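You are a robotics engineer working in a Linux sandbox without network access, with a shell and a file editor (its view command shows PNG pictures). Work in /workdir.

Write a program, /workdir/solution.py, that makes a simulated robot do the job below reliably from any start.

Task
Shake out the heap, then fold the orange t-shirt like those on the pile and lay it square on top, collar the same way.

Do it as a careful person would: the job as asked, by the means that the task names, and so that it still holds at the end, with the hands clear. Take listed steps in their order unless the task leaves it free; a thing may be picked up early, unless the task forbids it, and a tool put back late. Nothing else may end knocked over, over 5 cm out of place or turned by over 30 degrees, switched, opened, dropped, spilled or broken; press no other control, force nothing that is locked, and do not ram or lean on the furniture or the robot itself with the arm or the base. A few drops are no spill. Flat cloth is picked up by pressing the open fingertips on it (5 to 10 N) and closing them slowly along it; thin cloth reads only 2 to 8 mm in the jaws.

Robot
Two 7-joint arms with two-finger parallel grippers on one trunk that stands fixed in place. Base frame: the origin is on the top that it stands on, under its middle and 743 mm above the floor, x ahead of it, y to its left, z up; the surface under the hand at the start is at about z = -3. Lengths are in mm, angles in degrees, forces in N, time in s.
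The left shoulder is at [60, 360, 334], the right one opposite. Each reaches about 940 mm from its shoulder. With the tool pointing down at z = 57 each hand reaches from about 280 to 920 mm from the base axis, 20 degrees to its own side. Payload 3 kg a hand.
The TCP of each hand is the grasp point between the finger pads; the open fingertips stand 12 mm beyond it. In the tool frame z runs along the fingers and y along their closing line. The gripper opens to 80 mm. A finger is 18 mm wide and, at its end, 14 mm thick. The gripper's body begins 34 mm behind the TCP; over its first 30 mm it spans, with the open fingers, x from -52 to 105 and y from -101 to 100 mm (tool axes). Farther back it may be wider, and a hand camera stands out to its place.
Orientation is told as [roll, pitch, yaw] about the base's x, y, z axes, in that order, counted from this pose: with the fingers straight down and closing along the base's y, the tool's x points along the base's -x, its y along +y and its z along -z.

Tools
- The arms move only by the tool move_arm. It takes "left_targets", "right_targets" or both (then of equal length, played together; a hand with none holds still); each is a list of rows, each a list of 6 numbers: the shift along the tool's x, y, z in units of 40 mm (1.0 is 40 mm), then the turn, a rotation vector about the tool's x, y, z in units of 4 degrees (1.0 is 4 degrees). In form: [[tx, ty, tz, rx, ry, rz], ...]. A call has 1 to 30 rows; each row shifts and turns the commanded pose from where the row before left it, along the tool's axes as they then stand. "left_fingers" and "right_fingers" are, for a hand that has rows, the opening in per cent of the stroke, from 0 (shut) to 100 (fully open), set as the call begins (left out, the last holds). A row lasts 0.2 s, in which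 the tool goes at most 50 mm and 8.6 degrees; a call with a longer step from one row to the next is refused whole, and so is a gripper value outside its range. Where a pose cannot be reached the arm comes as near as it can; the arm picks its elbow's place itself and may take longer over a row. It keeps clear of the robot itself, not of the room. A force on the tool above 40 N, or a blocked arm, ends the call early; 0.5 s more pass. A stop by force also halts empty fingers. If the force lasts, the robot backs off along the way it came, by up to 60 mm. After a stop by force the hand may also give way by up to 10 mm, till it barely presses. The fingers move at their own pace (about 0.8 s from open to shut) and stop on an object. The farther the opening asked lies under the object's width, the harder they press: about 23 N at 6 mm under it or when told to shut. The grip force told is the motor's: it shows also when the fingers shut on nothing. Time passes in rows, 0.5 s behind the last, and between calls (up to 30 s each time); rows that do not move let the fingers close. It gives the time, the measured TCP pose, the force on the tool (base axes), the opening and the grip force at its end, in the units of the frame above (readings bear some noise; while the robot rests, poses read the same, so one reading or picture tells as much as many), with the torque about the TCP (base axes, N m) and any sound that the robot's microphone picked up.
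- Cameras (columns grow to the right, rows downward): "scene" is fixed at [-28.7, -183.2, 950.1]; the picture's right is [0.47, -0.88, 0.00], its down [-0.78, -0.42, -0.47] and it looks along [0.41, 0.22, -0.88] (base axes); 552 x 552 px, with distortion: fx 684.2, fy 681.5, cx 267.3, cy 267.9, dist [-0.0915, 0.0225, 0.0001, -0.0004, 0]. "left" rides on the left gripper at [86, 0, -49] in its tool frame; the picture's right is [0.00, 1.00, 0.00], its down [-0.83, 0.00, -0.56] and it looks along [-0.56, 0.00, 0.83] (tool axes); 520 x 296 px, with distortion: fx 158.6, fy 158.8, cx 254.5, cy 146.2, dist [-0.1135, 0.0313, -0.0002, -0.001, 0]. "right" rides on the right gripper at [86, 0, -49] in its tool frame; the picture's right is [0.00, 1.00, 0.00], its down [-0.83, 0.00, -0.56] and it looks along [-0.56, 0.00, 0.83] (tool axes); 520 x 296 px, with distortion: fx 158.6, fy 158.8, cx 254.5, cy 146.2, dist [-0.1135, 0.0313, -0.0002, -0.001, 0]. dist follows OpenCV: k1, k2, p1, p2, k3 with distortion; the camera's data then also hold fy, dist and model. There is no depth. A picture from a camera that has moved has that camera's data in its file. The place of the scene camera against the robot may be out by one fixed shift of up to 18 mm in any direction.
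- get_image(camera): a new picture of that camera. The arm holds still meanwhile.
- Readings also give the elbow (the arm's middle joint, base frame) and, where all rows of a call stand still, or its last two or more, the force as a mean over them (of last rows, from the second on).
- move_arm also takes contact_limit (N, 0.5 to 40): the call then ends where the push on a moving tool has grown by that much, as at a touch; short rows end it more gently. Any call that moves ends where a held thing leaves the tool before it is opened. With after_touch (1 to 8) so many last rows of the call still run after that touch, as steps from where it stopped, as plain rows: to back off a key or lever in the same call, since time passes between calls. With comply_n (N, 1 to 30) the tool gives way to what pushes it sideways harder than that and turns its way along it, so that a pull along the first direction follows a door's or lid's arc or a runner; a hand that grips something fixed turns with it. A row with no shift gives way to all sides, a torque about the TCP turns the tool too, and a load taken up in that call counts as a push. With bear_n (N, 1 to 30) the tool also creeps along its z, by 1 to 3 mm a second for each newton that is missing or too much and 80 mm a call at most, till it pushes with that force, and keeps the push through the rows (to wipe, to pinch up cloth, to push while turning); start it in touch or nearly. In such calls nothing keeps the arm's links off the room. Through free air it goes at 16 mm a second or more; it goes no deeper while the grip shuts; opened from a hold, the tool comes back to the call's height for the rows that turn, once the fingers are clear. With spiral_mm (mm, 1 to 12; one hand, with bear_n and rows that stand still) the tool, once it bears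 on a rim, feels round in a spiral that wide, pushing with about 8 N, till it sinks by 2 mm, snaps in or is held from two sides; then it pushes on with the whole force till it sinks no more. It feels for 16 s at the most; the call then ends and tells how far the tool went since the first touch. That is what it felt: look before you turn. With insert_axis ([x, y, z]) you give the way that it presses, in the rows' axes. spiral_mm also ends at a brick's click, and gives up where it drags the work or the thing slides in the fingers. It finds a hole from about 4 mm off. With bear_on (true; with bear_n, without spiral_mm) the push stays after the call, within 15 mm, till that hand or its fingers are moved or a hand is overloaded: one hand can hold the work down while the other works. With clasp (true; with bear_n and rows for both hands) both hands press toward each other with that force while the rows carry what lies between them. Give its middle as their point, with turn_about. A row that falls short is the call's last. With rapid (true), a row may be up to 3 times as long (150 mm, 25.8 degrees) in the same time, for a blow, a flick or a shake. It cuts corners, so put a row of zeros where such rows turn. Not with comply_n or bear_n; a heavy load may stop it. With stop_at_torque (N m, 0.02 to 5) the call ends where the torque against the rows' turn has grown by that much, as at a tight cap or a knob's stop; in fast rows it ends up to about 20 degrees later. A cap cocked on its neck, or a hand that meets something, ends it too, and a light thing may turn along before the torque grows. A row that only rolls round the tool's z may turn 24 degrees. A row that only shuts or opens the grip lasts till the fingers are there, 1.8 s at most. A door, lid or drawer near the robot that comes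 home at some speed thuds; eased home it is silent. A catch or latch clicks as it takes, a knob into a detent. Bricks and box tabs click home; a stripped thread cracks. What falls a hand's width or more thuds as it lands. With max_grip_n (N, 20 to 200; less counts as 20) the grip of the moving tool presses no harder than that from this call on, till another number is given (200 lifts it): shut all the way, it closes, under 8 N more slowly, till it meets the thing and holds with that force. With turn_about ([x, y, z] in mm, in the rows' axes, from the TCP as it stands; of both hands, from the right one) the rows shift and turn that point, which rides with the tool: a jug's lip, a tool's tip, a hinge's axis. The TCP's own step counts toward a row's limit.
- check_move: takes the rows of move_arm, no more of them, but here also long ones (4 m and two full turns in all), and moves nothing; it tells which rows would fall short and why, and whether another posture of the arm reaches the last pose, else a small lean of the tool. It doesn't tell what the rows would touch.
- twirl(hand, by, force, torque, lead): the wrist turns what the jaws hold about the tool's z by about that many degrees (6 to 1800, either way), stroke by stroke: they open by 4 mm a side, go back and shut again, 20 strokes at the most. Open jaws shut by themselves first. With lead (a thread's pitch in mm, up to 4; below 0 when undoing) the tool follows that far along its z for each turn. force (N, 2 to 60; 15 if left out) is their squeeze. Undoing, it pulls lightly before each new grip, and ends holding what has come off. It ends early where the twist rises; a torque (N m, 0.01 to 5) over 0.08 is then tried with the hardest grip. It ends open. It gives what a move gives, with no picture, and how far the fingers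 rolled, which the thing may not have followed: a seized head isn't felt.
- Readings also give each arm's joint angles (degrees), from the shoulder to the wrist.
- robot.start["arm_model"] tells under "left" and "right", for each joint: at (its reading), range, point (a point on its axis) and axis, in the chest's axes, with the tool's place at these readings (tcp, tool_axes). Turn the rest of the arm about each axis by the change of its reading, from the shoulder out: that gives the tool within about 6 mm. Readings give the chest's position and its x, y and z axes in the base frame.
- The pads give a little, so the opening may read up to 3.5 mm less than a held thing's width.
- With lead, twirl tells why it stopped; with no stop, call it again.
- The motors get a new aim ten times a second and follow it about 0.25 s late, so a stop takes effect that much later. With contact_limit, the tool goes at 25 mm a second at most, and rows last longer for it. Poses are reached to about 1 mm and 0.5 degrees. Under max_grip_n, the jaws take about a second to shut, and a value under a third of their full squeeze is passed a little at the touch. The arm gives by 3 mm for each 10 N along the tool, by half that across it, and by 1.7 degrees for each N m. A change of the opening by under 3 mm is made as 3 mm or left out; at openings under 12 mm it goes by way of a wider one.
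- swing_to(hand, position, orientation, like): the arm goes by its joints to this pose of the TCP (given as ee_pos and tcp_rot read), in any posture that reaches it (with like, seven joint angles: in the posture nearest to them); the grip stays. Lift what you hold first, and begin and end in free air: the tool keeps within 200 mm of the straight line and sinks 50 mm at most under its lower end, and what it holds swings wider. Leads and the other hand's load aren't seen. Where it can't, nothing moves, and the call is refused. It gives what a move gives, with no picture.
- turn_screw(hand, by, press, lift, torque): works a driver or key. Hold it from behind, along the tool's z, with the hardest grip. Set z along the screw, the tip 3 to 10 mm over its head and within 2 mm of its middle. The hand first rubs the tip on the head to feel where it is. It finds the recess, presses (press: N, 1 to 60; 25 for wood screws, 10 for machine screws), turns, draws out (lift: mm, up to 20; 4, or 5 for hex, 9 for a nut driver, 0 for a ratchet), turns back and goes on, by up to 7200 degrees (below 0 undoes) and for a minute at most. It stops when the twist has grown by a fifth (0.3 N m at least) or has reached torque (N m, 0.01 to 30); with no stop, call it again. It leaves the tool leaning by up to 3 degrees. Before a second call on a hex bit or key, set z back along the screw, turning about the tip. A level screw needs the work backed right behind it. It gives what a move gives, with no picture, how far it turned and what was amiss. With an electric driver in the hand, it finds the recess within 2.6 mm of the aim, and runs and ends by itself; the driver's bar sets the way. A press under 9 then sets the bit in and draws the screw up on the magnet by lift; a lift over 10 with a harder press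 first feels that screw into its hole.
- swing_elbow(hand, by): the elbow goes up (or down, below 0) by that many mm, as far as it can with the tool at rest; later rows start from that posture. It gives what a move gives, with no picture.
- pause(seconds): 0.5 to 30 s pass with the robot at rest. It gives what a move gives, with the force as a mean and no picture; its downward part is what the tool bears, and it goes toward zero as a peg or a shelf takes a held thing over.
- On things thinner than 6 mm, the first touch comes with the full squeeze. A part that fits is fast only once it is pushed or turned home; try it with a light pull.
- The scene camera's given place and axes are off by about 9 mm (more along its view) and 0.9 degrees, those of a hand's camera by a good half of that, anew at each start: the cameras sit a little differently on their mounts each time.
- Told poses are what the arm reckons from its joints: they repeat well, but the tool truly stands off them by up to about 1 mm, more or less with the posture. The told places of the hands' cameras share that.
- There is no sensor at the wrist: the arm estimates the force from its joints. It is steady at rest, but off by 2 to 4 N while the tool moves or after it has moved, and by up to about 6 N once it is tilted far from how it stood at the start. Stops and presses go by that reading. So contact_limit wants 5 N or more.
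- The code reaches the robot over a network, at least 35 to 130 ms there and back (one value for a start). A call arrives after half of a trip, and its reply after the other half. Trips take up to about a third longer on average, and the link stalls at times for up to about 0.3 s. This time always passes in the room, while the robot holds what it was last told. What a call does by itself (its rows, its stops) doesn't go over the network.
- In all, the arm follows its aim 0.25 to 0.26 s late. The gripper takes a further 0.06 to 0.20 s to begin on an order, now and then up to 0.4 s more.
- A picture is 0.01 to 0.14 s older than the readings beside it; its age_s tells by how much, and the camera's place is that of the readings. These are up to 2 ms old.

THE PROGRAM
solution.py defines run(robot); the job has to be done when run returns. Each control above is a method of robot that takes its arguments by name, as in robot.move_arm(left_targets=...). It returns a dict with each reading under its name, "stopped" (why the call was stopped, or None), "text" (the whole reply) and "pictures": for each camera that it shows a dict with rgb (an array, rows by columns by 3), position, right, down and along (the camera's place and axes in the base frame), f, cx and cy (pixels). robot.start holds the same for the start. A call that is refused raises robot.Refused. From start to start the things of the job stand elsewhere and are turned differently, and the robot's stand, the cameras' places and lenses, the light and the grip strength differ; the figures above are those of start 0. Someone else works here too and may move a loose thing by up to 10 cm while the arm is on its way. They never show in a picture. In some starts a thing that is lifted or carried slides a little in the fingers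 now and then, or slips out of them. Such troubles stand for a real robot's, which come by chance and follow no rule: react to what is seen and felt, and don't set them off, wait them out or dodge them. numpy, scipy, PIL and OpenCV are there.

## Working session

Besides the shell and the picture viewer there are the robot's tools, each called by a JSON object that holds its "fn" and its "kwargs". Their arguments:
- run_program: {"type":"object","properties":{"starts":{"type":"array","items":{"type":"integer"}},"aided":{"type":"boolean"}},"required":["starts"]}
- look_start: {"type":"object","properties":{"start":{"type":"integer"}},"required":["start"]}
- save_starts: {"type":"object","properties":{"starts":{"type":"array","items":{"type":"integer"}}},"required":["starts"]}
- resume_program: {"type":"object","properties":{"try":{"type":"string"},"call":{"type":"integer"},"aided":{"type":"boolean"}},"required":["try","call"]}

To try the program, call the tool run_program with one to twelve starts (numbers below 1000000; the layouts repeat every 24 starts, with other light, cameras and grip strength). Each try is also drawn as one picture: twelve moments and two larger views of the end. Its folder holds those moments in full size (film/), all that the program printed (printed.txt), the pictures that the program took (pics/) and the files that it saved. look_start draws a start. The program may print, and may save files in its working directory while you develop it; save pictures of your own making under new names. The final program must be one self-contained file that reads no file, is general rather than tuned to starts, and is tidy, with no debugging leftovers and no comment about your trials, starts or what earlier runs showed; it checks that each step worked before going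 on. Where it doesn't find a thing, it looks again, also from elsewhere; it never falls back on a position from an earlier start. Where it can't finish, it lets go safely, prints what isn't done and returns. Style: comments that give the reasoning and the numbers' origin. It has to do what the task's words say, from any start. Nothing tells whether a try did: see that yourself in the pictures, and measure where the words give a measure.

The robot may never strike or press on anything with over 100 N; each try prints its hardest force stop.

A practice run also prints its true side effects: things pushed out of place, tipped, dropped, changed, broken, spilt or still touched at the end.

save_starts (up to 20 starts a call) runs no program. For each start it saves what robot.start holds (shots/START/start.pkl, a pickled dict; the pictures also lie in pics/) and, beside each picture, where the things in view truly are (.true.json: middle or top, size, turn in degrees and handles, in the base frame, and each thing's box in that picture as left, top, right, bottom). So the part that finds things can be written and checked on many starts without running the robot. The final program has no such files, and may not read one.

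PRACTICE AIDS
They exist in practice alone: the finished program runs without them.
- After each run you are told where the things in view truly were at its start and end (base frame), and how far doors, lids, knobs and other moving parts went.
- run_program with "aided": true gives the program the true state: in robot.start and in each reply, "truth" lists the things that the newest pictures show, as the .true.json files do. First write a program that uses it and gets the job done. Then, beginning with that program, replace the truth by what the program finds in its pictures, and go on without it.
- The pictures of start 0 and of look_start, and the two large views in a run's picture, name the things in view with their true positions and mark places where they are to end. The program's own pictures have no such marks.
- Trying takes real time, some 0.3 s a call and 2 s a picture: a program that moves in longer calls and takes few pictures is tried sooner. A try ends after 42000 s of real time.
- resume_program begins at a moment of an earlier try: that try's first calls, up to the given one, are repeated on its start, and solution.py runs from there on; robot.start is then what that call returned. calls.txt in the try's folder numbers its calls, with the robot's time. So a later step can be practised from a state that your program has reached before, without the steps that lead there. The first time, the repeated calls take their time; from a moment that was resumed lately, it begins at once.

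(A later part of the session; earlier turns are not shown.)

```bash
cd /workdir && cat > /tmp/p.py <<'E'
import sys; sys.path.insert(0,'/workdir/dev')
from ed import *
between(A,"def wrist_turn(","def turned_round",'''def wrist_turn(hand, poses, wrist):
    """How far the last joint stands from the middle of its range, which is at -45."""
    upright = poses[..., 3] - bearing(hand, wrist) + 45 * SIDE[hand]
    to_wrist = angle_of(np.einsum("...i,...ij->...j", wrist - poses[..., :3], tool_axes(poses)))
    return upright + wrap(to_wrist + 45 * SIDE[hand] - upright)


def unwound(hand, way):
    """The way with whole turns taken off its yaw, so that it begins in the wrist's range."""
    way = np.array(way, float, ndmin=2)
    first = way[..., :1, :]
    way[..., 3] -= 360 * np.round(wrist_turn(hand, first, elbow_and_wrist(hand, first)[1]) / 360)
    return way


''')
between(A,"    turn = wrist_turn(hand, poses)\n","    # A hand that is low","    turn = np.maximum(abs(wrist_turn(hand, poses, wrist)), abs(bearing(hand, wrist)))\n")
E
cat > /tmp/q.py <<'E'
import sys; sys.path.insert(0,'/workdir/dev')
from sol import *
for hand,p in (('left',pose((400,360),200,30)),('right',pose((400,-360),200,30)),('left',pose((400,360),200,0))):
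    axes=tool_axes(p); e,w=elbow_and_wrist(hand,p)
    print(hand,angle_of(np.einsum("...i,...ij->...j", w - p[..., :3], axes)), p[3]-bearing(hand,p)+45*SIDE[hand])
E
python3 /tmp/q.py
```

```text
left 29.999999999999993 75.0
right 29.999999999999993 -15.0
left 0.0 45.0
```

```bash
cd /workdir && cat >> /tmp/p.py <<'E'
sub(A,'''    toward, side = bearing(hand, goal), SIDE[hand]
    elbow, wrist = elbow_and_wrist(hand, goal)
''','''    elbow, wrist = elbow_and_wrist(hand, goal)
    toward, side = bearing(hand, wrist), SIDE[hand]
''')
sub(A,"180 + tool - fore, side * (goal[3] - toward)]).tolist()","180 + tool - fore,\n                     side * wrist_turn(hand, goal, wrist) - 45]).tolist()")
sub(A,'''for hand, way in ways.items()}
        legs = ''','''for hand, way in ways.items()}
        for way in ways.values():
            way[0, 3] = way[1, 3] + wrap(way[0, 3] - way[1, 3])
        legs = ''')
E
python3 /tmp/p.py; bash dev/build.sh dev/hook.py; export OMP_NUM_THREADS=1 OPENBLAS_NUM_THREADS=1; python3 dev/t15.py | sed -n 2,11p | cut -c1-100; python3 dev/sim.py 4 6 9 12 23 0; bash dev/build.sh dev/hook.py dev/dry0.py dev/simhook.py dev/dry.py
```

```text
(" meet the robot's body", 'arms') 163 [-55. -33. -11.  -2.  12.]
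(" meet the robot's body", 'join') 379 [-101.  -55.  -37.  -20.   -6.]
(" meet the robot's body", 'mast') 524 [-40. -16.  -6.   1.  12.]
(" meet the robot's body", 'self') 34 [-19. -12.  -6.   6.  15.]
('(1 is at the shoulder)', 'join') 222 [-172.  -62.  -53.  -42.  -22.]
('the arm is stretched', 'arms') 57 [-66. -45. -36. -20. -10.]
('the arm is stretched', 'join') 84 [-57.  -9.  -8.  -6.  -5.]
('uld meet the other arm', 'arms') 748 [-55. -24.  -6.   5.  21.]
('uld meet the other arm', 'join') 81 [-119.  -70.  -39.  -21.    7.]
('uld meet the other arm', 'mast') 20 [-29. -15.  -8.   8.  17.]
4 18s T20 E-37 G-13s fo-3 sl-1 fo7 sl15 fo22 ca-10
6 18s T20 E-26 G-20s fo-11 sl7 fo13 sl14 fo22 sl-60 ca-5
9 18s T16 E-2 G-6s fo13 sl-10 fo2 fo-27 sl-36 ca-5
12 19s T18 E-19 G-20s fo8 sl-9 fo7 sl-18 fo-11 ca-1
23 19s T12 E21 G6d fo6 sl4 fo2 sl5 fo23 sl-28 ca-14 dr-34
0 27s T-23 E33 G19d fo22 fo-11 fo2 ca-59 dr104
```

```bash
cd /workdir && cat > /tmp/q.py <<'E'
import sys; sys.path.insert(0,'/workdir/dev')
from t15 import *
a=pickle.load(open('runs/035_start5/arm.pkl','rb')); print(a['left']['range'][-1],a['right']['range'][-1])
T=collections.defaultdict(list); OK=collections.defaultdict(list)
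for kind,W,J,r,h,why in S:
    if 0<r<99 and 'joint' in why:
        p=W[h][r-1:r+1].mean(0); t=wrist_turn(h,p,elbow_and_wrist(h,p)[1]); T[why[:8],h,int(np.sign(t))].append(t)
    for k in HANDS:
        p=W[k][0]; t=wrist_turn(k,p,elbow_and_wrist(k,p)[1]); OK[k].append(J[k][6]-(SIDE[k]*t-45))
for k,v in sorted(T.items()): print(k,len(v),np.percentile(v,[0,25,50,75,100]))
for k,v in OK.items(): print(k,np.percentile(v,[0,5,25,50,75,95,100]))
E
python3 /tmp/q.py
```

```text
[-209.0, 119.0] [-209.0, 119.0]
('joint 1,', 'left', -1) 3 [-109. -103.  -96.  -65.  -34.]
('joint 1,', 'left', 1) 4 [ 35.  94. 116. 119. 125.]
('joint 1,', 'right', -1) 9 [-203. -173. -141. -118. -109.]
('joint 1,', 'right', 1) 3 [ 95. 140. 186. 195. 204.]
('joint 2 ', 'left', -1) 1 [-110. -110. -110. -110. -110.]
('joint 2 ', 'right', -1) 16 [-232. -139. -121. -101.  -22.]
('joint 2 ', 'right', 1) 4 [206. 238. 255. 267. 282.]
('joint 2,', 'left', -1) 21 [-110.  -61.  -54.  -33.   -0.]
('joint 2,', 'left', 1) 22 [  2.  36.  69. 165. 222.]
('joint 2,', 'right', -1) 81 [-230. -173. -144. -114.  -13.]
('joint 2,', 'right', 1) 12 [ 10.  63.  94. 122. 199.]
('joint 4 ', 'left', -1) 6 [-84. -76. -61. -31.  -0.]
('joint 4 ', 'left', 1) 14 [  8.  46. 100. 145. 175.]
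('joint 4 ', 'right', -1) 5 [-181. -127.  -26.  -23.   -8.]
('joint 4 ', 'right', 1) 6 [ 14.  26.  50.  83. 106.]
('joint 4,', 'left', -1) 1 [-99. -99. -99. -99. -99.]
('joint 4,', 'left', 1) 2 [132. 136. 141. 145. 149.]
('joint 4,', 'right', -1) 10 [-164. -156. -151. -145. -123.]
('joint 4,', 'right', 1) 1 [106. 106. 106. 106. 106.]
('joint 5 ', 'right', 1) 1 [8. 8. 8. 8. 8.]
('joint 6 ', 'left', 1) 1 [117. 117. 117. 117. 117.]
('joint 6 ', 'right', -1) 1 [-69. -69. -69. -69. -69.]
('joint 6 ', 'right', 1) 1 [92. 92. 92. 92. 92.]
('joint 7 ', 'left', 1) 1 [163. 163. 163. 163. 163.]
('joint 7 ', 'right', -1) 2 [-170. -152. -135. -117. -100.]
left [-52. -14.  -2.   0.   1.   8.  24.]
right [-346.  -20.   -3.    0.    1.    7.  357.]
```

{"fn": "run_program", "kwargs": {"starts": [4,5,9,21,13,3,19,22,0,14], "aided": true}}

```text
start 4: the program ran to its end; ended at 354 s after 148 calls; force stops 0; side effects: none; picture: runs/037_start4/film.png
truly, at the start (base frame, mm): orange t-shirt middle [207.0, -22.0, 33.0], its own corners (two of the hem, then the upper outer ends) [[260.0, 15.0, 0.0], [222.0, -43.0, 0.0], [106.0, -35.0, 2.0], [174.0, 8.0, -1.0]], the middle of its top edge [188.0, 2.0, 67.0], 17% lying open; folded orange t-shirt middle [592.0, 191.0, 29.0], turned 18.0 degrees; folded orange t-shirt middle [595.0, 201.0, 9.0], turned 15.0 degrees
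truly, at the end (base frame, mm): orange t-shirt middle [207.0, -22.0, 33.0], its own corners (two of the hem, then the upper outer ends) [[260.0, 15.0, 0.0], [222.0, -43.0, 0.0], [106.0, -35.0, 2.0], [174.0, 8.0, -1.0]], the middle of its top edge [188.0, 2.0, 67.0], 17% lying open; folded orange t-shirt middle [592.0, 191.0, 29.0], turned 18.0 degrees; folded orange t-shirt middle [595.0, 201.0, 9.0], turned 15.0 degrees
pile(-0.7 0.0 0.1) T19 E4 sh-21 < the left hand fell short of i> sh-21 < the left hand fell short of i> sh-21 < the left hand fell short of i> sh-21 < the left hand fell short of i> sh-21 < the left hand fell short of i> sh-21 < the left hand fell short of i> < the shirt would not lie flat> < the shirt is not folded and o>

start 5: the program ran to its end; ended at 698 s after 308 calls; force stops 0; side effects: none; picture: runs/037_start5/film.png
truly, at the start (base frame, mm): orange t-shirt middle [223.0, 96.0, 33.0], its own corners (two of the hem, then the upper outer ends) [[202.0, 34.0, -1.0], [198.0, 104.0, -1.0], [296.0, 166.0, 1.0], [267.0, 92.0, -2.0]], the middle of its top edge [253.0, 88.0, 66.0], 17% lying open
truly, at the end (base frame, mm): orange t-shirt middle [225.0, 92.0, 30.0], its own corners (two of the hem, then the upper outer ends) [[202.0, 35.0, -1.0], [198.0, 104.0, -1.0], [297.0, 167.0, 2.0], [267.0, 92.0, -2.0]], the middle of its top edge [264.0, 72.0, 52.0], 18% lying open
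pile(2.3 3.4 0.0) T38 E33 G27d fo50 fo-6 sl16 fo20 sl-41 sl-24 sl-33 sl-45 sl-69 < the folded shirt lies 567 mm >

start 9: the program ran to its end; ended at 319 s after 146 calls; force stops 0; side effects: none; picture: runs/037_start9/film.png
truly, at the start (base frame, mm): orange t-shirt middle [162.0, -93.0, 30.0], its own corners (two of the hem, then the upper outer ends) [[152.0, -30.0, -4.0], [188.0, -89.0, -4.0], [130.0, -190.0, -2.0], [121.0, -110.0, -5.0]], the middle of its top edge [132.0, -100.0, 63.0], 17% lying open; folded orange t-shirt middle [338.0, 277.0, 26.0], turned 116.0 degrees; folded orange t-shirt middle [326.0, 279.0, 5.0], turned 114.0 degrees
truly, at the end (base frame, mm): orange t-shirt middle [162.0, -93.0, 29.0], its own corners (two of the hem, then the upper outer ends) [[152.0, -30.0, -4.0], [188.0, -89.0, -4.0], [130.0, -190.0, -2.0], [121.0, -110.0, -5.0]], the middle of its top edge [132.0, -100.0, 63.0], 17% lying open; folded orange t-shirt middle [338.0, 277.0, 26.0], turned 116.0 degrees; folded orange t-shirt middle [326.0, 279.0, 5.0], turned 114.0 degrees
pile(1.3 0.4 -0.1) T20 E-1 G-8s fo4 sl5 fo17 sl-24 fo-20 ca-6

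start 21: the program ran to its end; ended at 359 s after 169 calls; force stops 0; side effects: none; picture: runs/037_start21/film.png
truly, at the start (base frame, mm): orange t-shirt middle [191.0, -36.0, 30.0], its own corners (two of the hem, then the upper outer ends) [[160.0, 20.0, -4.0], [214.0, -23.0, -4.0], [194.0, -137.0, -1.0], [158.0, -66.0, -4.0]], the middle of its top edge [165.0, -53.0, 63.0], 17% lying open; folded orange t-shirt middle [301.0, 408.0, 26.0], turned 116.0 degrees; folded orange t-shirt middle [288.0, 404.0, 5.0], turned 113.0 degrees
truly, at the end (base frame, mm): orange t-shirt middle [191.0, -36.0, 29.0], its own corners (two of the hem, then the upper outer ends) [[160.0, 20.0, -4.0], [214.0, -23.0, -4.0], [194.0, -138.0, -1.0], [158.0, -66.0, -4.0]], the middle of its top edge [165.0, -51.0, 62.0], 17% lying open; folded orange t-shirt middle [301.0, 408.0, 26.0], turned 116.0 degrees; folded orange t-shirt middle [288.0, 404.0, 5.0], turned 113.0 degrees
pile(1.6 0.6 0.2) T35 E34 G12s fo18 sl16 fo22 sl15 fo25 sl-47 ca-17

start 13: the program ran to its end; ended at 339 s after 159 calls; force stops 0; side effects: none; picture: runs/037_start13/film.png
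truly, at the start (base frame, mm): orange t-shirt middle [227.0, 31.0, 35.0], its own corners (two of the hem, then the upper outer ends) [[246.0, 93.0, 1.0], [252.0, 24.0, 1.0], [156.0, -41.0, 4.0], [183.0, 35.0, 1.0]], the middle of its top edge [197.0, 39.0, 68.0], 17% lying open; folded orange t-shirt middle [652.0, 106.0, 31.0], turned 56.0 degrees; folded orange t-shirt middle [644.0, 117.0, 10.0], turned 53.0 degrees
truly, at the end (base frame, mm): orange t-shirt middle [227.0, 31.0, 35.0], its own corners (two of the hem, then the upper outer ends) [[246.0, 93.0, 1.0], [252.0, 24.0, 1.0], [156.0, -41.0, 4.0], [183.0, 35.0, 1.0]], the middle of its top edge [197.0, 39.0, 68.0], 17% lying open; folded orange t-shirt middle [652.0, 106.0, 31.0], turned 56.0 degrees; folded orange t-shirt middle [644.0, 117.0, 10.0], turned 53.0 degrees
pile(1.3 -1.1 -1.0) T22 T22 E-5 G-17s fo-11 sl-2 fo5 fo2 ca-2

start 3: the program ran to its end; ended at 338 s after 150 calls; force stops 0; side effects: small tee on the floor; picture: runs/037_start3/film.png
truly, at the start (base frame, mm): orange t-shirt middle [258.0, 10.0, 27.0], its own corners (two of the hem, then the upper outer ends) [[305.0, 55.0, -6.0], [276.0, -8.0, -6.0], [161.0, -18.0, -4.0], [221.0, 35.0, -7.0]], the middle of its top edge [235.0, 31.0, 61.0], 17% lying open; folded orange t-shirt middle [677.0, 173.0, 23.0], turned 50.0 degrees; folded orange t-shirt middle [667.0, 183.0, 2.0], turned 48.0 degrees
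truly, at the end (base frame, mm): orange t-shirt middle [562.0, -222.0, -720.0], its own corners (two of the hem, then the upper outer ends) [[521.0, -205.0, -680.0], [567.0, -186.0, -687.0], [619.0, -104.0, -746.0], [535.0, -187.0, -681.0]], the middle of its top edge [503.0, -236.0, -746.0], 16% lying open; folded orange t-shirt middle [677.0, 173.0, 23.0], turned 50.0 degrees; folded orange t-shirt middle [667.0, 183.0, 2.0], turned 48.0 degrees
pile(0.8 2.2 0.0) T35 E-3 G4h fo6 sl4 fo11 sl16 fo24 sl-56 ca-5

start 19: the program ran to its end; ended at 373 s after 190 calls; force stops 0; side effects: none; picture: runs/037_start19/film.png
truly, at the start (base frame, mm): orange t-shirt middle [182.0, -45.0, 30.0], its own corners (two of the hem, then the upper outer ends) [[155.0, 14.0, -3.0], [206.0, -33.0, -3.0], [179.0, -146.0, -1.0], [148.0, -72.0, -4.0]], the middle of its top edge [156.0, -60.0, 64.0], 17% lying open; folded orange t-shirt middle [400.0, 371.0, 26.0], turned 62.0 degrees; folded orange t-shirt middle [395.0, 380.0, 6.0], turned 60.0 degrees
truly, at the end (base frame, mm): orange t-shirt middle [245.0, -26.0, 28.0], its own corners (two of the hem, then the upper outer ends) [[241.0, 52.0, -3.0], [252.0, -20.0, -3.0], [168.0, -110.0, -4.0], [191.0, -15.0, -4.0]], the middle of its top edge [208.0, -60.0, 50.0], 16% lying open; folded orange t-shirt middle [400.0, 371.0, 26.0], turned 62.0 degrees; folded orange t-shirt middle [395.0, 380.0, 6.0], turned 60.0 degrees
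pile(1.5 -0.7 0.2) T26 E-11 G-15d fo1 sl7 fo14 sl-22 fo-19 ca-5

start 22: the program ran to its end; ended at 314 s after 141 calls; force stops 0; side effects: none; picture: runs/037_start22/film.png
truly, at the start (base frame, mm): orange t-shirt middle [214.0, 36.0, 31.0], its own corners (two of the hem, then the upper outer ends) [[211.0, -29.0, -3.0], [188.0, 37.0, -3.0], [266.0, 123.0, -1.0], [258.0, 44.0, -4.0]], the middle of its top edge [245.0, 36.0, 64.0], 17% lying open
truly, at the end (base frame, mm): orange t-shirt middle [493.0, -48.0, 11.0], its own corners (two of the hem, then the upper outer ends) [[246.0, -62.0, -3.0], [294.0, -6.0, -3.0], [526.0, 44.0, -3.0], [485.0, -54.0, -4.0]], the middle of its top edge [655.0, -54.0, 13.0], 37% lying open; folded orange t-shirt middle [-186.0, -156.0, 27.0], turned -104.0 degrees; folded orange t-shirt middle [-178.0, -165.0, 6.0], turned -107.0 degrees
pile(-0.0 0.4 -0.4) T36 E32 G25d fo26 fo18 sl24 fo31 ca-28

start 0: the program ran to its end; ended at 378 s after 172 calls; force stops 0; side effects: small tee is still touched; picture: runs/037_start0/film.png
truly, at the start (base frame, mm): orange t-shirt middle [198.0, -199.0, 32.0], its own corners (two of the hem, then the upper outer ends) [[259.0, -222.0, -2.0], [189.0, -223.0, -2.0], [131.0, -122.0, 1.0], [205.0, -155.0, -2.0]], the middle of its top edge [208.0, -169.0, 65.0], 17% lying open; folded orange t-shirt middle [526.0, -571.0, 28.0], turned -57.0 degrees; folded orange t-shirt middle [536.0, -570.0, 7.0], turned -59.0 degrees
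truly, at the end (base frame, mm): orange t-shirt middle [238.0, -292.0, 15.0], its own corners (two of the hem, then the upper outer ends) [[132.0, -108.0, 5.0], [63.0, -202.0, -1.0], [232.0, -306.0, 40.0], [267.0, -254.0, 7.0]], the middle of its top edge [396.0, -435.0, 5.0], 38% lying open; folded orange t-shirt middle [526.0, -571.0, 28.0], turned -57.0 degrees; folded orange t-shirt middle [536.0, -570.0, 7.0], turned -59.0 degrees
pile(3.2 -1.2 0.6) T40 E35 G21d fo25 fo-11 sl18 fo25 sl-7 dr5

start 14: the program ran to its end; ended at 511 s after 402 calls; force stops 0; side effects: none; picture: runs/037_start14/film.png
truly, at the start (base frame, mm): orange t-shirt middle [139.0, 68.0, 31.0], its own corners (two of the hem, then the upper outer ends) [[104.0, 14.0, -3.0], [117.0, 82.0, -3.0], [228.0, 117.0, 0.0], [181.0, 52.0, -4.0]], the middle of its top edge [166.0, 53.0, 64.0], 17% lying open
truly, at the end (base frame, mm): orange t-shirt middle [140.0, 67.0, 30.0], its own corners (two of the hem, then the upper outer ends) [[104.0, 14.0, -3.0], [117.0, 82.0, -3.0], [228.0, 117.0, 0.0], [181.0, 52.0, -4.0]], the middle of its top edge [167.0, 45.0, 57.0], 17% lying open; folded orange t-shirt middle [-316.0, -53.0, 27.0], turned -147.0 degrees; folded orange t-shirt middle [-321.0, -68.0, 6.0], turned -149.0 degrees
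pile(2.6 0.0 0.1) sh34 < the right hand fell short of > sh34 < the right hand fell short of > T34 E7 G20s fo26 fo-10 sl10 fo19 ca-43 dr47
```

```bash
cd /workdir; grep -h -B9 "FAIL" runs/037_start4/log.txt | head -10 | cut -c1-330; echo; grep -h -B9 "FAIL" runs/037_start14/log.txt | head -10 | cut -c1-250;  grep -h "FAIL" runs/037_start14/log.txt | head -1 | grep -o "right hand out[^|]*"; grep -h -A1 ELBOW runs/037_*/log.txt | grep -v "^--" | cut -c1-200 | awk 'NR%8<=2 && NR%8>0' | head -24
```

```text
[135s] t=122.2 shake_and_lay>pinch 1 0 {'max_grip_n': 20}  l:[130.7, 54.1, 105.3, -93.6, 3.6, 0.1] F[0.8, -0.2, -1.0] w0.0 J[ 72  -7   4 169] r:[229.8, -203.7, 105.1, 101.4, 31.3, 6.4] F[1.1, -0.4, 0.0] w0.0 J[ 40  -8  13 168]
[139s] t=127.8 shake_and_lay>bear 22 None   l:[239.4, 158.7, 478.2, -141.8, -2.6, -1.5] F[0.4, -1.2, 0.0] w0.0 J[ 76 -54 -17 139] r:[21.4, -11.5, 479.4, 39.5, 6.3, -3.4] F[0.7, -1.4, 0.6] w0.0 J[ 41 -44  35 126]
[139s] ELBOW left [76.2, -54.8, -17.7, 139.5, -11.6, 94.8, -76.9] [32.8, 573.1, 580.1] [-73.4 501.6 596.8] [ 239.4  158.7  478.2 -141.8   -2.6   -1.5]
[140s] elbow 129.1 [54.8, -51.5, -5.1, 139.9, -1.5, 92.9, -90.1] [-47.0, 525.0, 594.9] [ 239.2  158.8  478.  -141.7   -2.5   -1.5] None
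[140s] ELBOW right [41.9, -44.1, 35.3, 126.3, 24.1, 99.0, 30.0] [-99.0, -439.0, 608.1] [  68.2 -463.6  644. ] [ 21.5 -11.7 479.2  39.6   6.4  -3.3]
[142s] elbow 131.0 [90.1, -33.2, 3.1, 127.9, 4.8, 91.8, 52.7] [56.0, -464.2, 644.1] [ 21.7 -11.7 479.2  39.6   6.4  -3.3] None
[142s] t=131.8 stretch>bear 1 None   l:[244.6, 164.0, 478.1, -141.7, -4.4, -1.9] F[0.4, -1.9, -0.6] w0.0 J[ 54 -51  -6 139] r:[14.9, -17.3, 478.7, 38.9, 9.3, -4.8] F[-0.6, -0.6, 1.4] w0.0 J[ 90 -32   3 126]
[144s] t=134.1 shake_and_lay>bear 8 None   l:[244.9, 164.4, 478.5, -141.7, -4.3, -1.9] F[2.1, -1.3, -0.9] w0.0 J[ 54 -51  -6 139] r:[15.4, -17.0, 478.3, 38.9, 9.9, -4.3] F[-0.5, -0.6, 0.4] w0.0 J[ 89 -32   3 126]
[147s] t=138.8 shake_and_lay>bear 18 None   l:[460.0, -110.2, 129.9, -141.8, -4.9, -1.0] F[-1.4, -1.2, -0.8] w0.0 J[163 -87 -91 105] r:[236.5, -297.3, 124.7, 38.5, 37.5, 17.6] F[-2.4, -1.3, -1.8] w0.0 J[ 64 -15 -52 166]
[147s] FAIL the left hand fell short of its aim {'left': array([ 524.4, -189.9,  105. , -141.7,   -2. ,   -0.1]), 'right': array([ 295. , -371.2,  105. ,   38.3,   29. ,   14.1])} t: 138.8 | left_ee_pos: [460.0, -110.2, 129.9] | left_tcp_rot: [-1.0, -4.9, -141.8] | left_contact_force: [-1.4, -1.2, -0.8] | left_ft_torque: [0.07, 

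[82s] SWING right [ 49.   12.  124.  224.8 -13.9  -3. ] it found no way there; nothing moved
[82s] SWING right [ 49.   12.  124.  224.8 -13.9  -3. ] it found no way there; nothing moved
[86s] PLANS 60 [34.4 34.2 33.  25.8 24.6 23.8]
[87s] eased 0 [] ['right'] [0. 0. 0.] farr@12=25 jointR@12=25 arms@2=33
[90s] swing right [199.  162.  124.   44.8   0.    0. ] 88.0 [73.7, 17.8, 1.4, 129.5, -0.8, 32.7, 30.8] None
[91s] READY 34 ['right'] farr@12=25 jointR@12=25 arms@2=33
[92s] t=89.3 pinch><lambda> 1 60   r:[198.9, 162.5, 105.6, 44.9, 0.0, 0.0] F[0.7, 0.6, -0.5] w59.9 J[ 73  20   1 129]
[93s] t=91.8 shake_and_lay>pinch 1 0 {'max_grip_n': 20}  r:[198.8, 162.5, 105.5, 44.9, 0.0, 0.0] F[0.8, 0.6, -0.7] w0.0 J[ 73  20   1 129]
[94s] t=93.2 shake_and_lay>bear 19 None   r:[178.3, 141.4, 228.9, 44.4, -0.1, 0.0] F[-0.5, 1.4, -1.3] w0.0 J[ 73   2   3 132]
[94s] FAIL the right hand fell short of its aim {'right': array([ 273.9, -248.2,  597. ,  -13. ,    0. ,    0. ])} t: 93.2 | left_ee_pos: [400.1, 480.0, 399.7] | left_tcp_rot: [-0.1, 0.0, 0.0] | left_contact_force: [2.2, 0.0, -1.1] | left_ft_torque: 
right hand out of reach, approached as far as the arm can: row 4 (row 4: the arm would meet the other arm; short by 10.0 mm and 0.0 degrees) 
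[76s] ELBOW left [53.9, -28.3, 25.8, 135.8, 12.9, 70.2, 14.6] [-18.9, 407.0, 648.0] [ 53.4 419.8 655.4] [105.3 -54.8 388.5 -58.1  -0.2  -0.3]
[77s] elbow 80.4 [68.3, -26.0, 13.5, 136.1, 6.5, 69.1, 20.2] [18.0, 413.9, 653.0] [105.3 -54.8 388.4 -58.1  -0.2  -0.3] None
[125s] ELBOW left [5.0, -65.1, -29.2, 154.6, -25.8, 85.9, -125.4] [-192.0, 422.1, 533.0] [-113.8  233.8  580.6] [ 281.4  516.4  386.3 -118.3    0.7    1.7]
[126s] elbow 117.3 [-27.2, -56.1, -6.7, 156.2, -4.7, 78.3, -148.3] [-136.8, 269.8, 577.9] [ 281.6  516.1  386.  -118.2    0.7    1.5] None
[261s] ELBOW left [24.5, -64.0, 34.1, 135.2, 30.8, 102.5, -1.9] [-190.1, 423.1, 534.2] [ 51.2 533.3 611.2] [ 75.2  61.2 477.5 -50.3   0.3   0.2]
[262s] elbow 271.1 [76.6, -47.1, 6.8, 137.9, 5.0, 89.3, 30.9] [10.0, 528.8, 608.9] [ 75.2  61.1 477.2 -50.2   0.3   0.1] None
[130s] ELBOW left [-17.2, -46.4, 18.7, 149.0, 13.5, 76.3, -63.0] [-100.1, 283.0, 608.0] [-98.1 377.4 619.7] [378.7 326.  387.9 -55.7   0.4   0.1]
[135s] elbow 78.8 [-11.3, -45.1, 14.0, 149.1, 10.0, 75.5, -59.8] [-100.2, 307.9, 614.1] [379.1 326.4 388.  -56.    0.3   0. ] None
[140s] ELBOW right [41.9, -44.1, 35.3, 126.3, 24.1, 99.0, 30.0] [-99.0, -439.0, 608.1] [  68.2 -463.6  644. ] [ 21.5 -11.7 479.2  39.6   6.4  -3.3]
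[142s] elbow 131.0 [90.1, -33.2, 3.1, 127.9, 4.8, 91.8, 52.7] [56.0, -464.2, 644.1] [ 21.7 -11.7 479.2  39.6   6.4  -3.3] None
[219s] ELBOW right [43.9, -42.7, 34.6, 126.2, 22.8, 98.4, 31.5] [-91.2, -440.0, 612.1] [  68.1 -460.7  645. ] [ 21.5 -10.2 477.6  39.5   6.5  -3.8]
[220s] elbow 215.5 [69.0, -34.9, 18.6, 127.3, 12.3, 93.5, 44.0] [-6.2, -460.0, 637.8] [ 21.7 -10.2 477.5  39.5   6.4  -3.8] None
[294s] ELBOW right [41.9, -44.5, 35.4, 126.5, 24.1, 99.2, 29.6] [-101.1, -440.0, 607.1] [  68.7 -464.7  643.6] [ 20.7 -13.6 478.6  39.9   6.4  -3.5]
[295s] elbow 301.3 [81.7, -33.9, 9.4, 128.0, 7.8, 92.5, 49.0] [30.9, -466.0, 642.2] [ 20.9 -13.6 478.5  39.9   6.4  -3.5] None
[88s] ELBOW right [79.3, -17.6, -53.0, 121.2, -14.8, 70.2, -42.0] [116.1, -420.0, 650.1] [  84.  -350.8  660. ] [ 528.  -180.1  388.4   74.7    0.     0. ]
[89s] elbow 86.8 [65.4, -13.7, -41.1, 121.6, -9.8, 68.9, -45.7] [103.1, -395.8, 655.9] [ 528.2 -179.9  388.1   74.5    0.    -0.3] None
```

View /workdir/runs/037_start3/film.png

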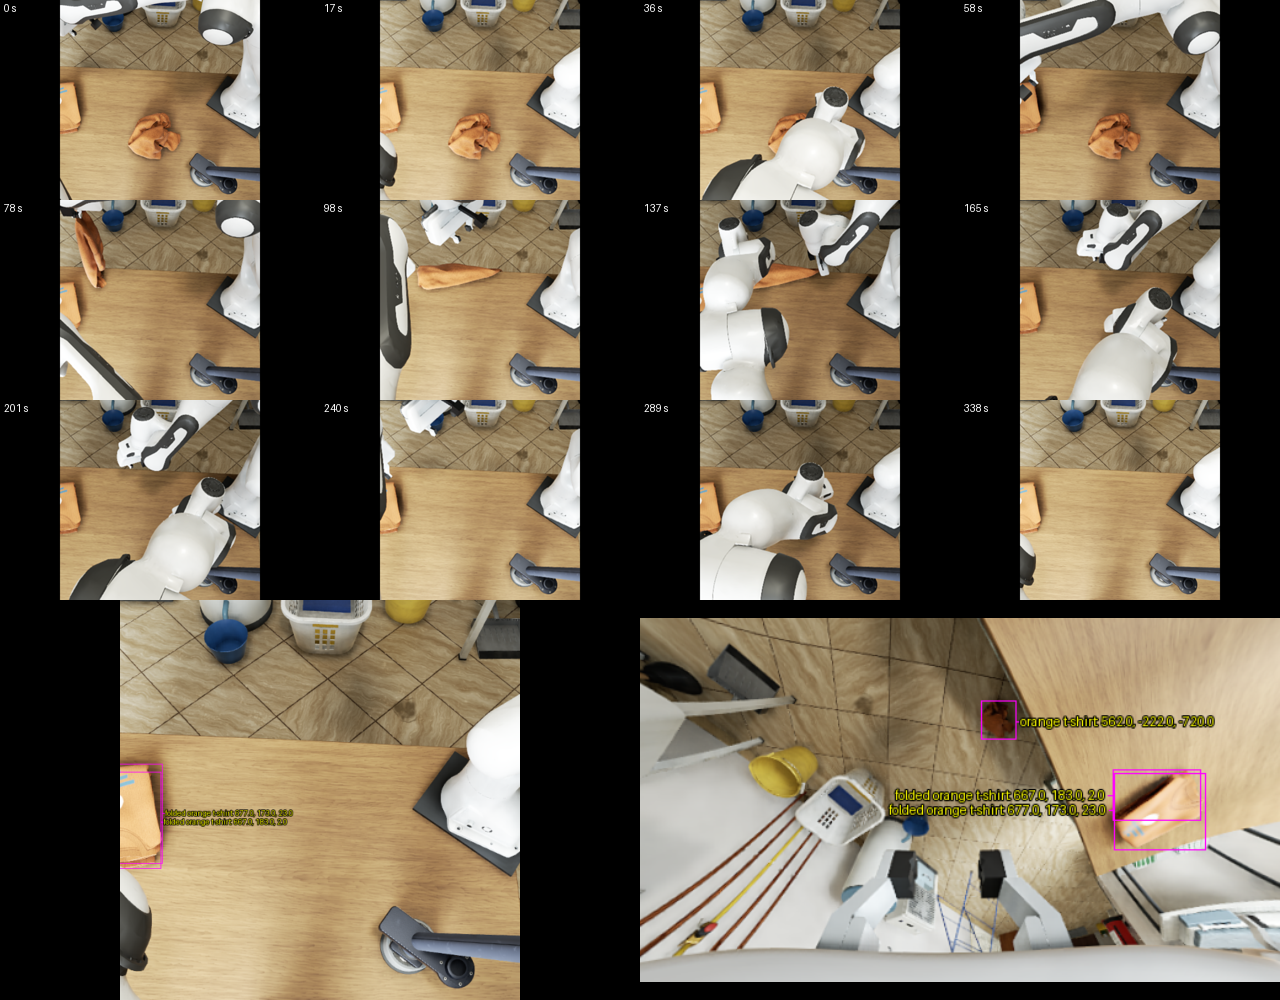

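```bash
cd /workdir && cat > /tmp/c.py <<'E'
import sys,re,ast; sys.path.insert(0,'/workdir/dev')
from sol import *
np.set_printoptions(precision=0,suppress=True,linewidth=200)
N='jointL mastL selfL jointR mastR selfR arms'.split()
J={}
for f in sys.argv[1:]:
  k=0
  for l in open(f):
    m=re.search(r'swing (\w+) .*\[(.*)\] None',l)
    if m: J[m[1]]=np.array(eval(m[2]))[:4]
    if 'CHECK' in l and '{' in l:
        k+=1
        if k>22: break
        W={h:np.array(w) for h,w in ast.literal_eval(l[l.index('{'):]).items()}
        r,h,why=min((int(a),h,b) for h,a,b in re.findall(r'(left|right) hand would fall short: [^(]*\(row (\d+): ([^;]*;[^;]*)',l))
        W={h:np.vstack([raised(w[0],110),w]) for h,w in W.items()}
        legs=np.array([np.diff(w,axis=0) for w in W.values()]); L=np.maximum(norm(legs[...,:3]),6*norm(legs[...,3:])).max(0)+1e-6
        marks=np.concatenate([leg+np.arange(1,n+1)/n for leg,n in enumerate(np.ceil(L/(L.sum()/(30-len(L)))))])
        P={k:along_way(w,marks[min(r,len(marks))-1:][:1]) for k,w in W.items()}
        c=np.array(clearances(P))[:,0]
        print(h[0],why[-42:-8],'at %.1f'%(marks[min(r,len(marks))-1]-1),P[h][0],'wr',elbow_and_wrist(h,P[h][0])[1],'mast',round(c[1]),'arms',round(c[6]),J[h])
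E
python3 /tmp/c.py runs/037_start5/log.txt
```

```text
l other arm; short by 4.0 mm and 0.0 at 3.5 [254. 164. 116. -50.  14.  10.] wr [206. 172. 336.] mast 139 arms 27 [-18.   6.  15. 148.]
l ther arm; short by 12.0 mm and 2.0 at 4.5 [180. 102.  44. -44.  21.   4.] wr [188. 115. 269.] mast 62 arms 45 [-18.   6.  15. 148.]
l t's body; short by 26.0 mm and 6.0 at 6.0 [ -65.  -61.  192. -143.  -14.  -52.] wr [  77. -100.  362.] mast 4 arms 4 [ 56.  -9. -16. 167.]
l t's body; short by 18.0 mm and 6.0 at 7.5 [-108.  -20.  197. -183.  -52.  -67.] wr [  -3. -183.  311.] mast 5 arms 36 [ 60.  -8. -23. 163.]
l t's body; short by 27.0 mm and 6.0 at 6.0 [ -61.  -64.  192. -145.  -15.  -49.] wr [ 74. -98. 368.] mast 2 arms 4 [ 57.  -9. -16. 168.]
l 's body; short by 37.0 mm and 13.0 at 5.6 [-65. -60. 265.  10.  33.  43.] wr [  63. -117.  441.] mast 6 arms 3 [ 57.  -9. -16. 168.]
l t's body; short by 17.0 mm and 7.0 at 5.6 [-62. -63. 270.  65.  61.  72.] wr [148. -13. 331.] mast -2 arms 81 [ 60.  -8. -23. 163.]
l ot's body; short by 6.0 mm and 1.0 at 5.8 [ -93.  -39.  238. -115.    7.  -51.] wr [ 60. -43. 403.] mast -36 arms 51 [ 58.  -9. -18. 168.]
l ot's body; short by 6.0 mm and 1.0 at 5.8 [ -93.  -39.  238. -115.    7.  -52.] wr [ 61. -43. 402.] mast -36 arms 55 [ 58.  -9. -18. 168.]
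l t's body; short by 36.0 mm and 8.0 at 6.0 [-59. -66. 192.  31.  17.  48.] wr [  72. -104.  371.] mast 1 arms 2 [ 60. -10. -20. 168.]
l t's body; short by 15.0 mm and 4.0 at 6.0 [-59. -66. 192.  33.  33.  52.] wr [106. -91. 343.] mast -5 arms 16 [ 60.  -9. -22. 165.]
l 's body; short by 43.0 mm and 12.0 at 6.0 [ -62.  -64.  192. -152.  -21.  -46.] wr [ 70. -97. 371.] mast -6 arms 4 [ 59.  -9. -18. 168.]
r ot's body; short by 3.0 mm and 2.0 at 5.2 [  60. -126.  106.  236.  -15.   20.] wr [  37. -126.  330.] mast 177 arms 223 [ 71.   8.  -7. 143.]
l 's body; short by 16.0 mm and 11.0 at 6.2 [ -74.  -52.  182. -145.  -21.  -46.] wr [ 68. -70. 356.] mast -19 arms 32 [ 48.  -5. -12. 162.]
l t's body; short by 11.0 mm and 8.0 at 6.2 [ -74.  -52.  182. -141.  -18.  -46.] wr [ 66. -60. 358.] mast -14 arms 41 [ 48.  -5. -12. 162.]
l 's body; short by 19.0 mm and 11.0 at 6.5 [ -86.  -42.  168. -154.  -19.  -42.] wr [ 39. -70. 353.] mast -15 arms 31 [ 48.  -5. -12. 162.]
l 's body; short by 34.0 mm and 12.0 at 5.6 [-66. -60. 265.  13.  32.  47.] wr [  63. -124.  437.] mast 8 arms -1 [ 50.  -5. -15. 162.]
l ot's body; short by 5.0 mm and 2.0 at 5.5 [-56. -68. 283.  43.  48.  48.] wr [126. -30. 409.] mast 1 arms 59 [ 50.  -5. -15. 162.]
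l 's body; short by 59.0 mm and 12.0 at 6.0 [-119.  -19.  192. -106.   12.  -58.] wr [ 57.  -9. 332.] mast -9 arms 51 [ 46.  -5. -10. 162.]
l ot's body; short by 4.0 mm and 1.0 at 5.8 [ -93.  -39.  238. -115.    7.  -51.] wr [ 59. -43. 403.] mast -35 arms 54 [ 46.  -5. -10. 162.]
l t's body; short by 44.0 mm and 9.0 at 6.0 [-59. -66. 192.  22.  10.  43.] wr [  36. -116.  390.] mast 4 arms 5 [ 53.  -5. -18. 162.]
l t's body; short by 19.0 mm and 4.0 at 6.0 [-59. -66. 192.  33.  33.  52.] wr [106. -91. 343.] mast -5 arms 16 [ 53.  -5. -18. 162.]
```

```bash
cd /workdir && cat > /tmp/p.py <<'E'
import sys; sys.path.insert(0,'/workdir/dev')
from ed import *
between(A,"    def play(self","    def stay(",'''    def play(self, rows, opening=None, **options):
        """Run rows. Gives the reason of a stop, if contact_limit asks for one."""
        call = {hand + "_targets": steps for hand, steps in rows.items()}
        if opening is not None:
            call.update({hand + "_fingers": 100 * opening / STROKE for hand in rows})
        try:
            self.reading = self.robot.move_arm(**call, **options)
        except self.robot.Refused as refusal:
            raise Trouble(f"a move was refused: {refusal}")
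        if self.reading["stopped"] and "contact_limit" not in options:
            raise Trouble(self.reading["stopped"])
        return self.reading["stopped"]

''')
between(A,"    def steps(self, ways","    def rise(",'''    def in_steps(self, ways, speeds=None):
        """A pose for each row, going straight from pose to pose; without speeds, 30 at most."""
        ways = {hand: np.vstack([self.pose(hand), way]) for hand, way in ways.items()}
        for way in ways.values():
            way[0, 3] = way[1, 3] + wrap(way[0, 3] - way[1, 3])
        legs = np.array([np.diff(way, axis=0) for way in ways.values()])
        # A row may turn by a degree for each 6 mm that it may go.
        lengths = np.maximum(norm(legs[..., :3]), 6 * norm(legs[..., 3:])).max(0) + 1e-6
        strides = lengths.sum() / (30 - len(lengths)) if speeds is None else ROW_TIME * np.asarray(speeds)
        marks = np.concatenate([leg + np.arange(1, n + 1) / n for leg, n in enumerate(np.ceil(lengths / strides))])
        return {hand: along_way(way, marks) for hand, way in ways.items()}

    def follow(self, ways, speeds=BRISK, opening=None, **options):
        """Go through the ways' poses, all hands in step, with a speed for each leg or for all."""
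        ways, setbacks = self.in_steps(ways, speeds), 0
        while rows := {hand: self.rows(hand, way[:30]) for hand, way in ways.items() if len(way)}:
            if stop := self.play(rows, opening, **options):
                return stop
            off = np.max([norm(way[:30, :3] - self.pose(hand)[:3]) for hand, way in ways.items()], axis=0)
            if off[-1] < 20:
                ways = part(ways, slice(30, None))
            elif (setbacks := setbacks + 1) > 3:
                raise Trouble("a hand fell short of its aim")
            else:
                log('SETBACK', self.reading.get('text', '').split('reach')[-1][:200])
                self.raise_elbows(ways)
                ways = self.in_steps(part(ways, slice(min(off.argmin() + 2, len(off) - 1), None)), np.min(speeds))

    def can_follow(self, ways):
        try:
            reply = self.robot.check_move(**{hand + "_targets": self.rows(hand, way)
                                             for hand, way in self.in_steps(ways).items()})
        except self.robot.Refused:
            return False
        return reply["text"].startswith("every row is in reach")

''')
sub('/workdir/dev/hook.py','{hand+"_targets":r for hand,r in self.steps(ways).items()}','{hand+"_targets":self.rows(hand,w) for hand,w in self.in_steps(ways).items()}')
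between(P,"def carry_plans(","def drag_plans",'''def carry_plans(room, packet, wanted):
    """The best few scored ways for the carry, worked out from several first guesses."""
    far_hand = max(HANDS, key=lambda hand: norm(room.pile.origin - SHOULDER[hand][:2]))
    plans = []
    for (quitter, short), turned, hands in itertools.product(
            ((None, 0), (far_hand, 0), (far_hand, 90), (far_hand, 180)), ((0, 0), (0, 1), (1, 0)), (HANDS, HANDS[::-1])):
        numbers = [(0, -300, 300), (0, -300, 300), (0, -80, 80), (120 if quitter else 10, 0, 200), (short, 0, 260),
                   (0, -100, 100), (100 if quitter else 50, 50, 110)]
        course = functools.partial(carry_course, room, packet, hands, turned, quitter)
        ways, _ = course(np.array(numbers)[:, 0])
        crossed = (ways["left"] - ways["right"])[[0, OVER_PILE], 1].min() < -110
        if not crossed and least(clearances({hand: leaned(hand, way[:1]) for hand, way in ways.items()})) > -25:
            score, ways = eased(room, course, numbers, wanted)
            plans.append((score - 8 * bool(quitter), ways))
            if score > -6:
                break
    return sorted(plans, key=lambda plan: -plan[0])[:4]


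''')
between(J,"        poorer = []\n","        if not self.pinch(ways, END_BITE",'''        for wanted in (15, 35, 55):
            if ways := self.get_ready(carry_plans(self.room, packet, wanted), -3 * wanted):
                break
        else:
            return None
''')
E
python3 /tmp/p.py; bash dev/build.sh dev/hook.py; export OMP_NUM_THREADS=1 OPENBLAS_NUM_THREADS=1; python3 dev/sim.py 5 12 0 7; cat > /tmp/q.py <<'E'
import sys,pickle,os; sys.path.insert(0,'/workdir/dev'); os.chdir('/tmp')
exec(open('/workdir/solution.py').read())
L=[]
def log(*a): L.append(a)
to,ta,po,pa=pickle.load(open('/workdir/dev/lay.pkl','rb'))[5]; table=Frame(to,ta); room=Room(table,Frame(po,pa))
for w in (15,35,55):
    L.clear(); carry_plans(room,Frame((400,0),pa),w)
    for l in sorted(L,key=lambda l:-l[1])[:3]: print(w,*l[1:])
E
python3 /tmp/q.py
```

```text
5 21s T38 E34 G25d fo31 fo-4 sl13 fo20 ca-23 dr33
12 16s T18 E-19 G-20s fo8 sl-9 fo7 sl-18 fo-11 ca-1
0 48s T-23 E33 G19d fo22 fo-11 fo2 ca-131 dr104
7 29s T-6 E17 G14s fo23 sl10 fo23 sl-8 fo13 ca-24 dr5
15 -20 [ -2.8   4.5 -10.9 114.5  37.8  60.8 107.7] ['right', 'left'] [43.6 25.8 80. ] pilel@7=5 mastL@7=5 jointR@5=15
15 -21 [ -2.    3.6  -5.3 117.2  31.3   2.1 101.8] ['right', 'left'] [42.1 34.3 80. ] mastL@8=4 pilel@7=8 jointR@6=13
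15 -30 [ -2.9   4.6 -11.7 119.4  51.8  16.6  91.9] ['right', 'left'] [31.6 11.2 80. ] pilel@7=-11 mastL@8=-3 arms@6=12
35 -49 [ -2.    4.1  -6.9 121.5  29.4  -0.3 104.6] ['right', 'left'] [41.3 31.5 80. ] mastL@8=5 pilel@7=11 arms@6=21
35 -65 [ -1.2   3.4  -6.4 120.2  13.9   0.  108.9] ['right', 'left'] [ 4.   7.3 80. ] mastL@6=-21 pilel@7=6 arms@5=24
35 -65 [ -1.1   3.4  -6.5 120.2  13.9   0.  108.9] ['right', 'left'] [ 4.   7.3 80. ] mastL@6=-21 pilel@7=6 arms@5=24
55 -76 [ 30.6  -3.   32.2 200.  165.8 -16.7 110. ] ['right', 'left'] [41.1 17.9 74.1] piler@8=-0 arms@5=14 jointR@5=21
55 -89 [ -5.6  11.5 -20.8 125.2  87.   26.2  74.6] ['right', 'left'] [44.4 51.8 80. ] pilel@7=-41 piler@8=-1 mastL@9=6
55 -95 [ -4.3   4.5 -11.5 115.4  31.3   2.8 104.8] ['right', 'left'] [42.2 31.  80. ] mastL@6=-4 pilel@7=10 piler@8=24
```

```bash
cd /workdir && cat > /tmp/p.py <<'E'
import sys; sys.path.insert(0,'/workdir/dev')
from ed import *
between(P,"    best, units = start[None]","def eased",'''    best, units, stalls = start[None], np.eye(len(start)), 0
    for _ in range(40):
        # Where two clearances are equally tight, only a wide probe shows the way between them.
        here, probe = misses(best)[0], (0.3, 2, 7)[stalls]
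        slopes = (misses(best + probe * units) - (misses(best - probe * units) if stalls else here)) / (probe * (1 + bool(stalls)))
        slopes[(np.clip(best - slopes @ here, lowest, highest) == best)[0]] = 0
        steps = [np.linalg.solve(slopes @ slopes.T + damping * units, slopes @ here) for damping in np.logspace(-4, 1, 11)]
        trials = np.clip(best - steps, lowest, highest)
        costs = norm(misses(trials))
        if costs.min() < norm(here) - 0.05:
            best, stalls = trials[[costs.argmin()]], 0
        elif (stalls := stalls + 1) > 2 or norm(here) < 4:
            break
    return best


''')
sub(P,"way[-2:] = raised(way[-3], 90)","way[-2:] = raised(way[-4], 50)")
E
python3 /tmp/p.py; bash dev/build.sh dev/hook.py; export OMP_NUM_THREADS=1 OPENBLAS_NUM_THREADS=1; time python3 /tmp/q.py; cat dev/e13.py | head -30
```

```text
15 -15 [ -1.9  10.9 -11.5 121.9  57.  -41.5  99.9] ['right', 'left'] [32.1 15.2 71.3] pilel@7=-0 mastL@7=11 arms@6=12
15 -17 [ -2.7   7.2 -14.9 119.7  79.2 -21.5 104.1] ['right', 'left'] [33.7 12.  68. ] mastL@7=10 arms@6=13 jointR@5=15
15 -17 [ -2.4   6.6 -13.8 119.7  79.5 -19.  102.4] ['right', 'left'] [34.2 12.1 68.2] mastL@7=10 arms@6=13 jointR@5=22
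35 -25 [  3.   34.2 -34.9 101.  114.3 -35.7 110. ] ['right', 'left'] [54.9 30.9 77.5] pilel@7=18 mastL@7=21 arms@5=29
35 -25 [ -2.9  27.3 -38.  123.7 115.2 -36.3 110. ] ['right', 'left'] [52.8 32.5 77.3] pilel@7=21 mastL@7=22 arms@7=32
35 -25 [  0.5  44.4 -37.7 200.  116.5 -33.4 110. ] ['right', 'left'] [51.6 26.2 78.9] pilel@7=20 mastL@7=23 piler@8=27
55 -42 [ -7.1  25.  -28.4 177.4 133.3 -30.6 110. ] ['right', 'left'] [74.2 44.3 76.8] mastL@7=26 arms@5=27 selfR@5=39
55 -43 [ -7.5  27.9 -26.6 169.4 133.  -29.7 110. ] ['right', 'left'] [71.8 42.6 76.8] arms@5=25 mastL@7=25 selfR@5=37
55 -64 [ 35.1  -2.7  21.1 200.  153.8 -12.4 110. ] ['right', 'left'] [16.1 54.2 80. ] jointR@5=22 arms@5=27 mastL@7=31
import re
def run(robot):
    job=Job(robot); a=job.arms
    to,ta,po,pa=pickle.load(open('/workdir/dev/lay.pkl','rb'))[startno()%24]; p=Frame(po,pa)
    a.travel(PARKED)
    H=hold(abreast(np.array([[400,-60],[200,-130],[40,-165],p.to_base((167,0))]),np.array([320,305,300,pa])+180.,176),np.array([340,380,400,330]),np.array([320,305,300,pa])+180.)
    W={h:unwound(h,H[:,k]) for k,h in enumerate(('right','left'))}
    log([margin({h:w[k:k+1] for h,w in W.items()}) for k in range(4)])
    a.travel({h:w[0] for h,w in W.items()}); a.stay(HANDS,0)
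    try: a.follow(W,CALM)
    except Trouble as e: pass
    for h in HANDS: log('AT',h,a.pose(h),a.reading[h+'_joint angles'],a.reading[h+'_elbow'])
    x=np.arange(150,-131,-20.); z=np.maximum(54+(x+110),70)
    for by in (0,-40,-50,-60,-70):
        if by:
            try: a.reading=robot.swing_elbow(hand='left',by=by)
            except robot.Refused as e: log(e)
        out=[]
        for tilt in (0,20,40):
            w=hold(abreast(p.to_base(np.c_[x,0*x]),pa+180.+0*x,176),z,pa+180+0*x,tilt*np.minimum(np.arange(1,len(x)+1)/4,1))[:,1]
            t=robot.check_move(left_targets=a.rows('left',w))['text']; m=re.search(r'\(row (\d+): (.*?);',t)
            out.append((x[int(m[1])-1],m[2][-12:]) if m else t[:20])
        log('P',by,a.reading['left_elbow'],a.reading['left_joint angles'],*['%s %s'%tuple(o) if len(o)==2 else o for o in out])
    a.swing('left',PARKED['left'])
real	0m50.876s
user	0m47.949s
sys	0m2.788s
```

```bash
cd /workdir && export OMP_NUM_THREADS=1 OPENBLAS_NUM_THREADS=1; python3 dev/sim.py 1 16
```

```text
1 15s T35 E9 G1d fo14 fo-11 sl-14 fo3 ca0
16 31s T38 E32 G30d fo23 fo7 sl19 fo24 ca-21
```

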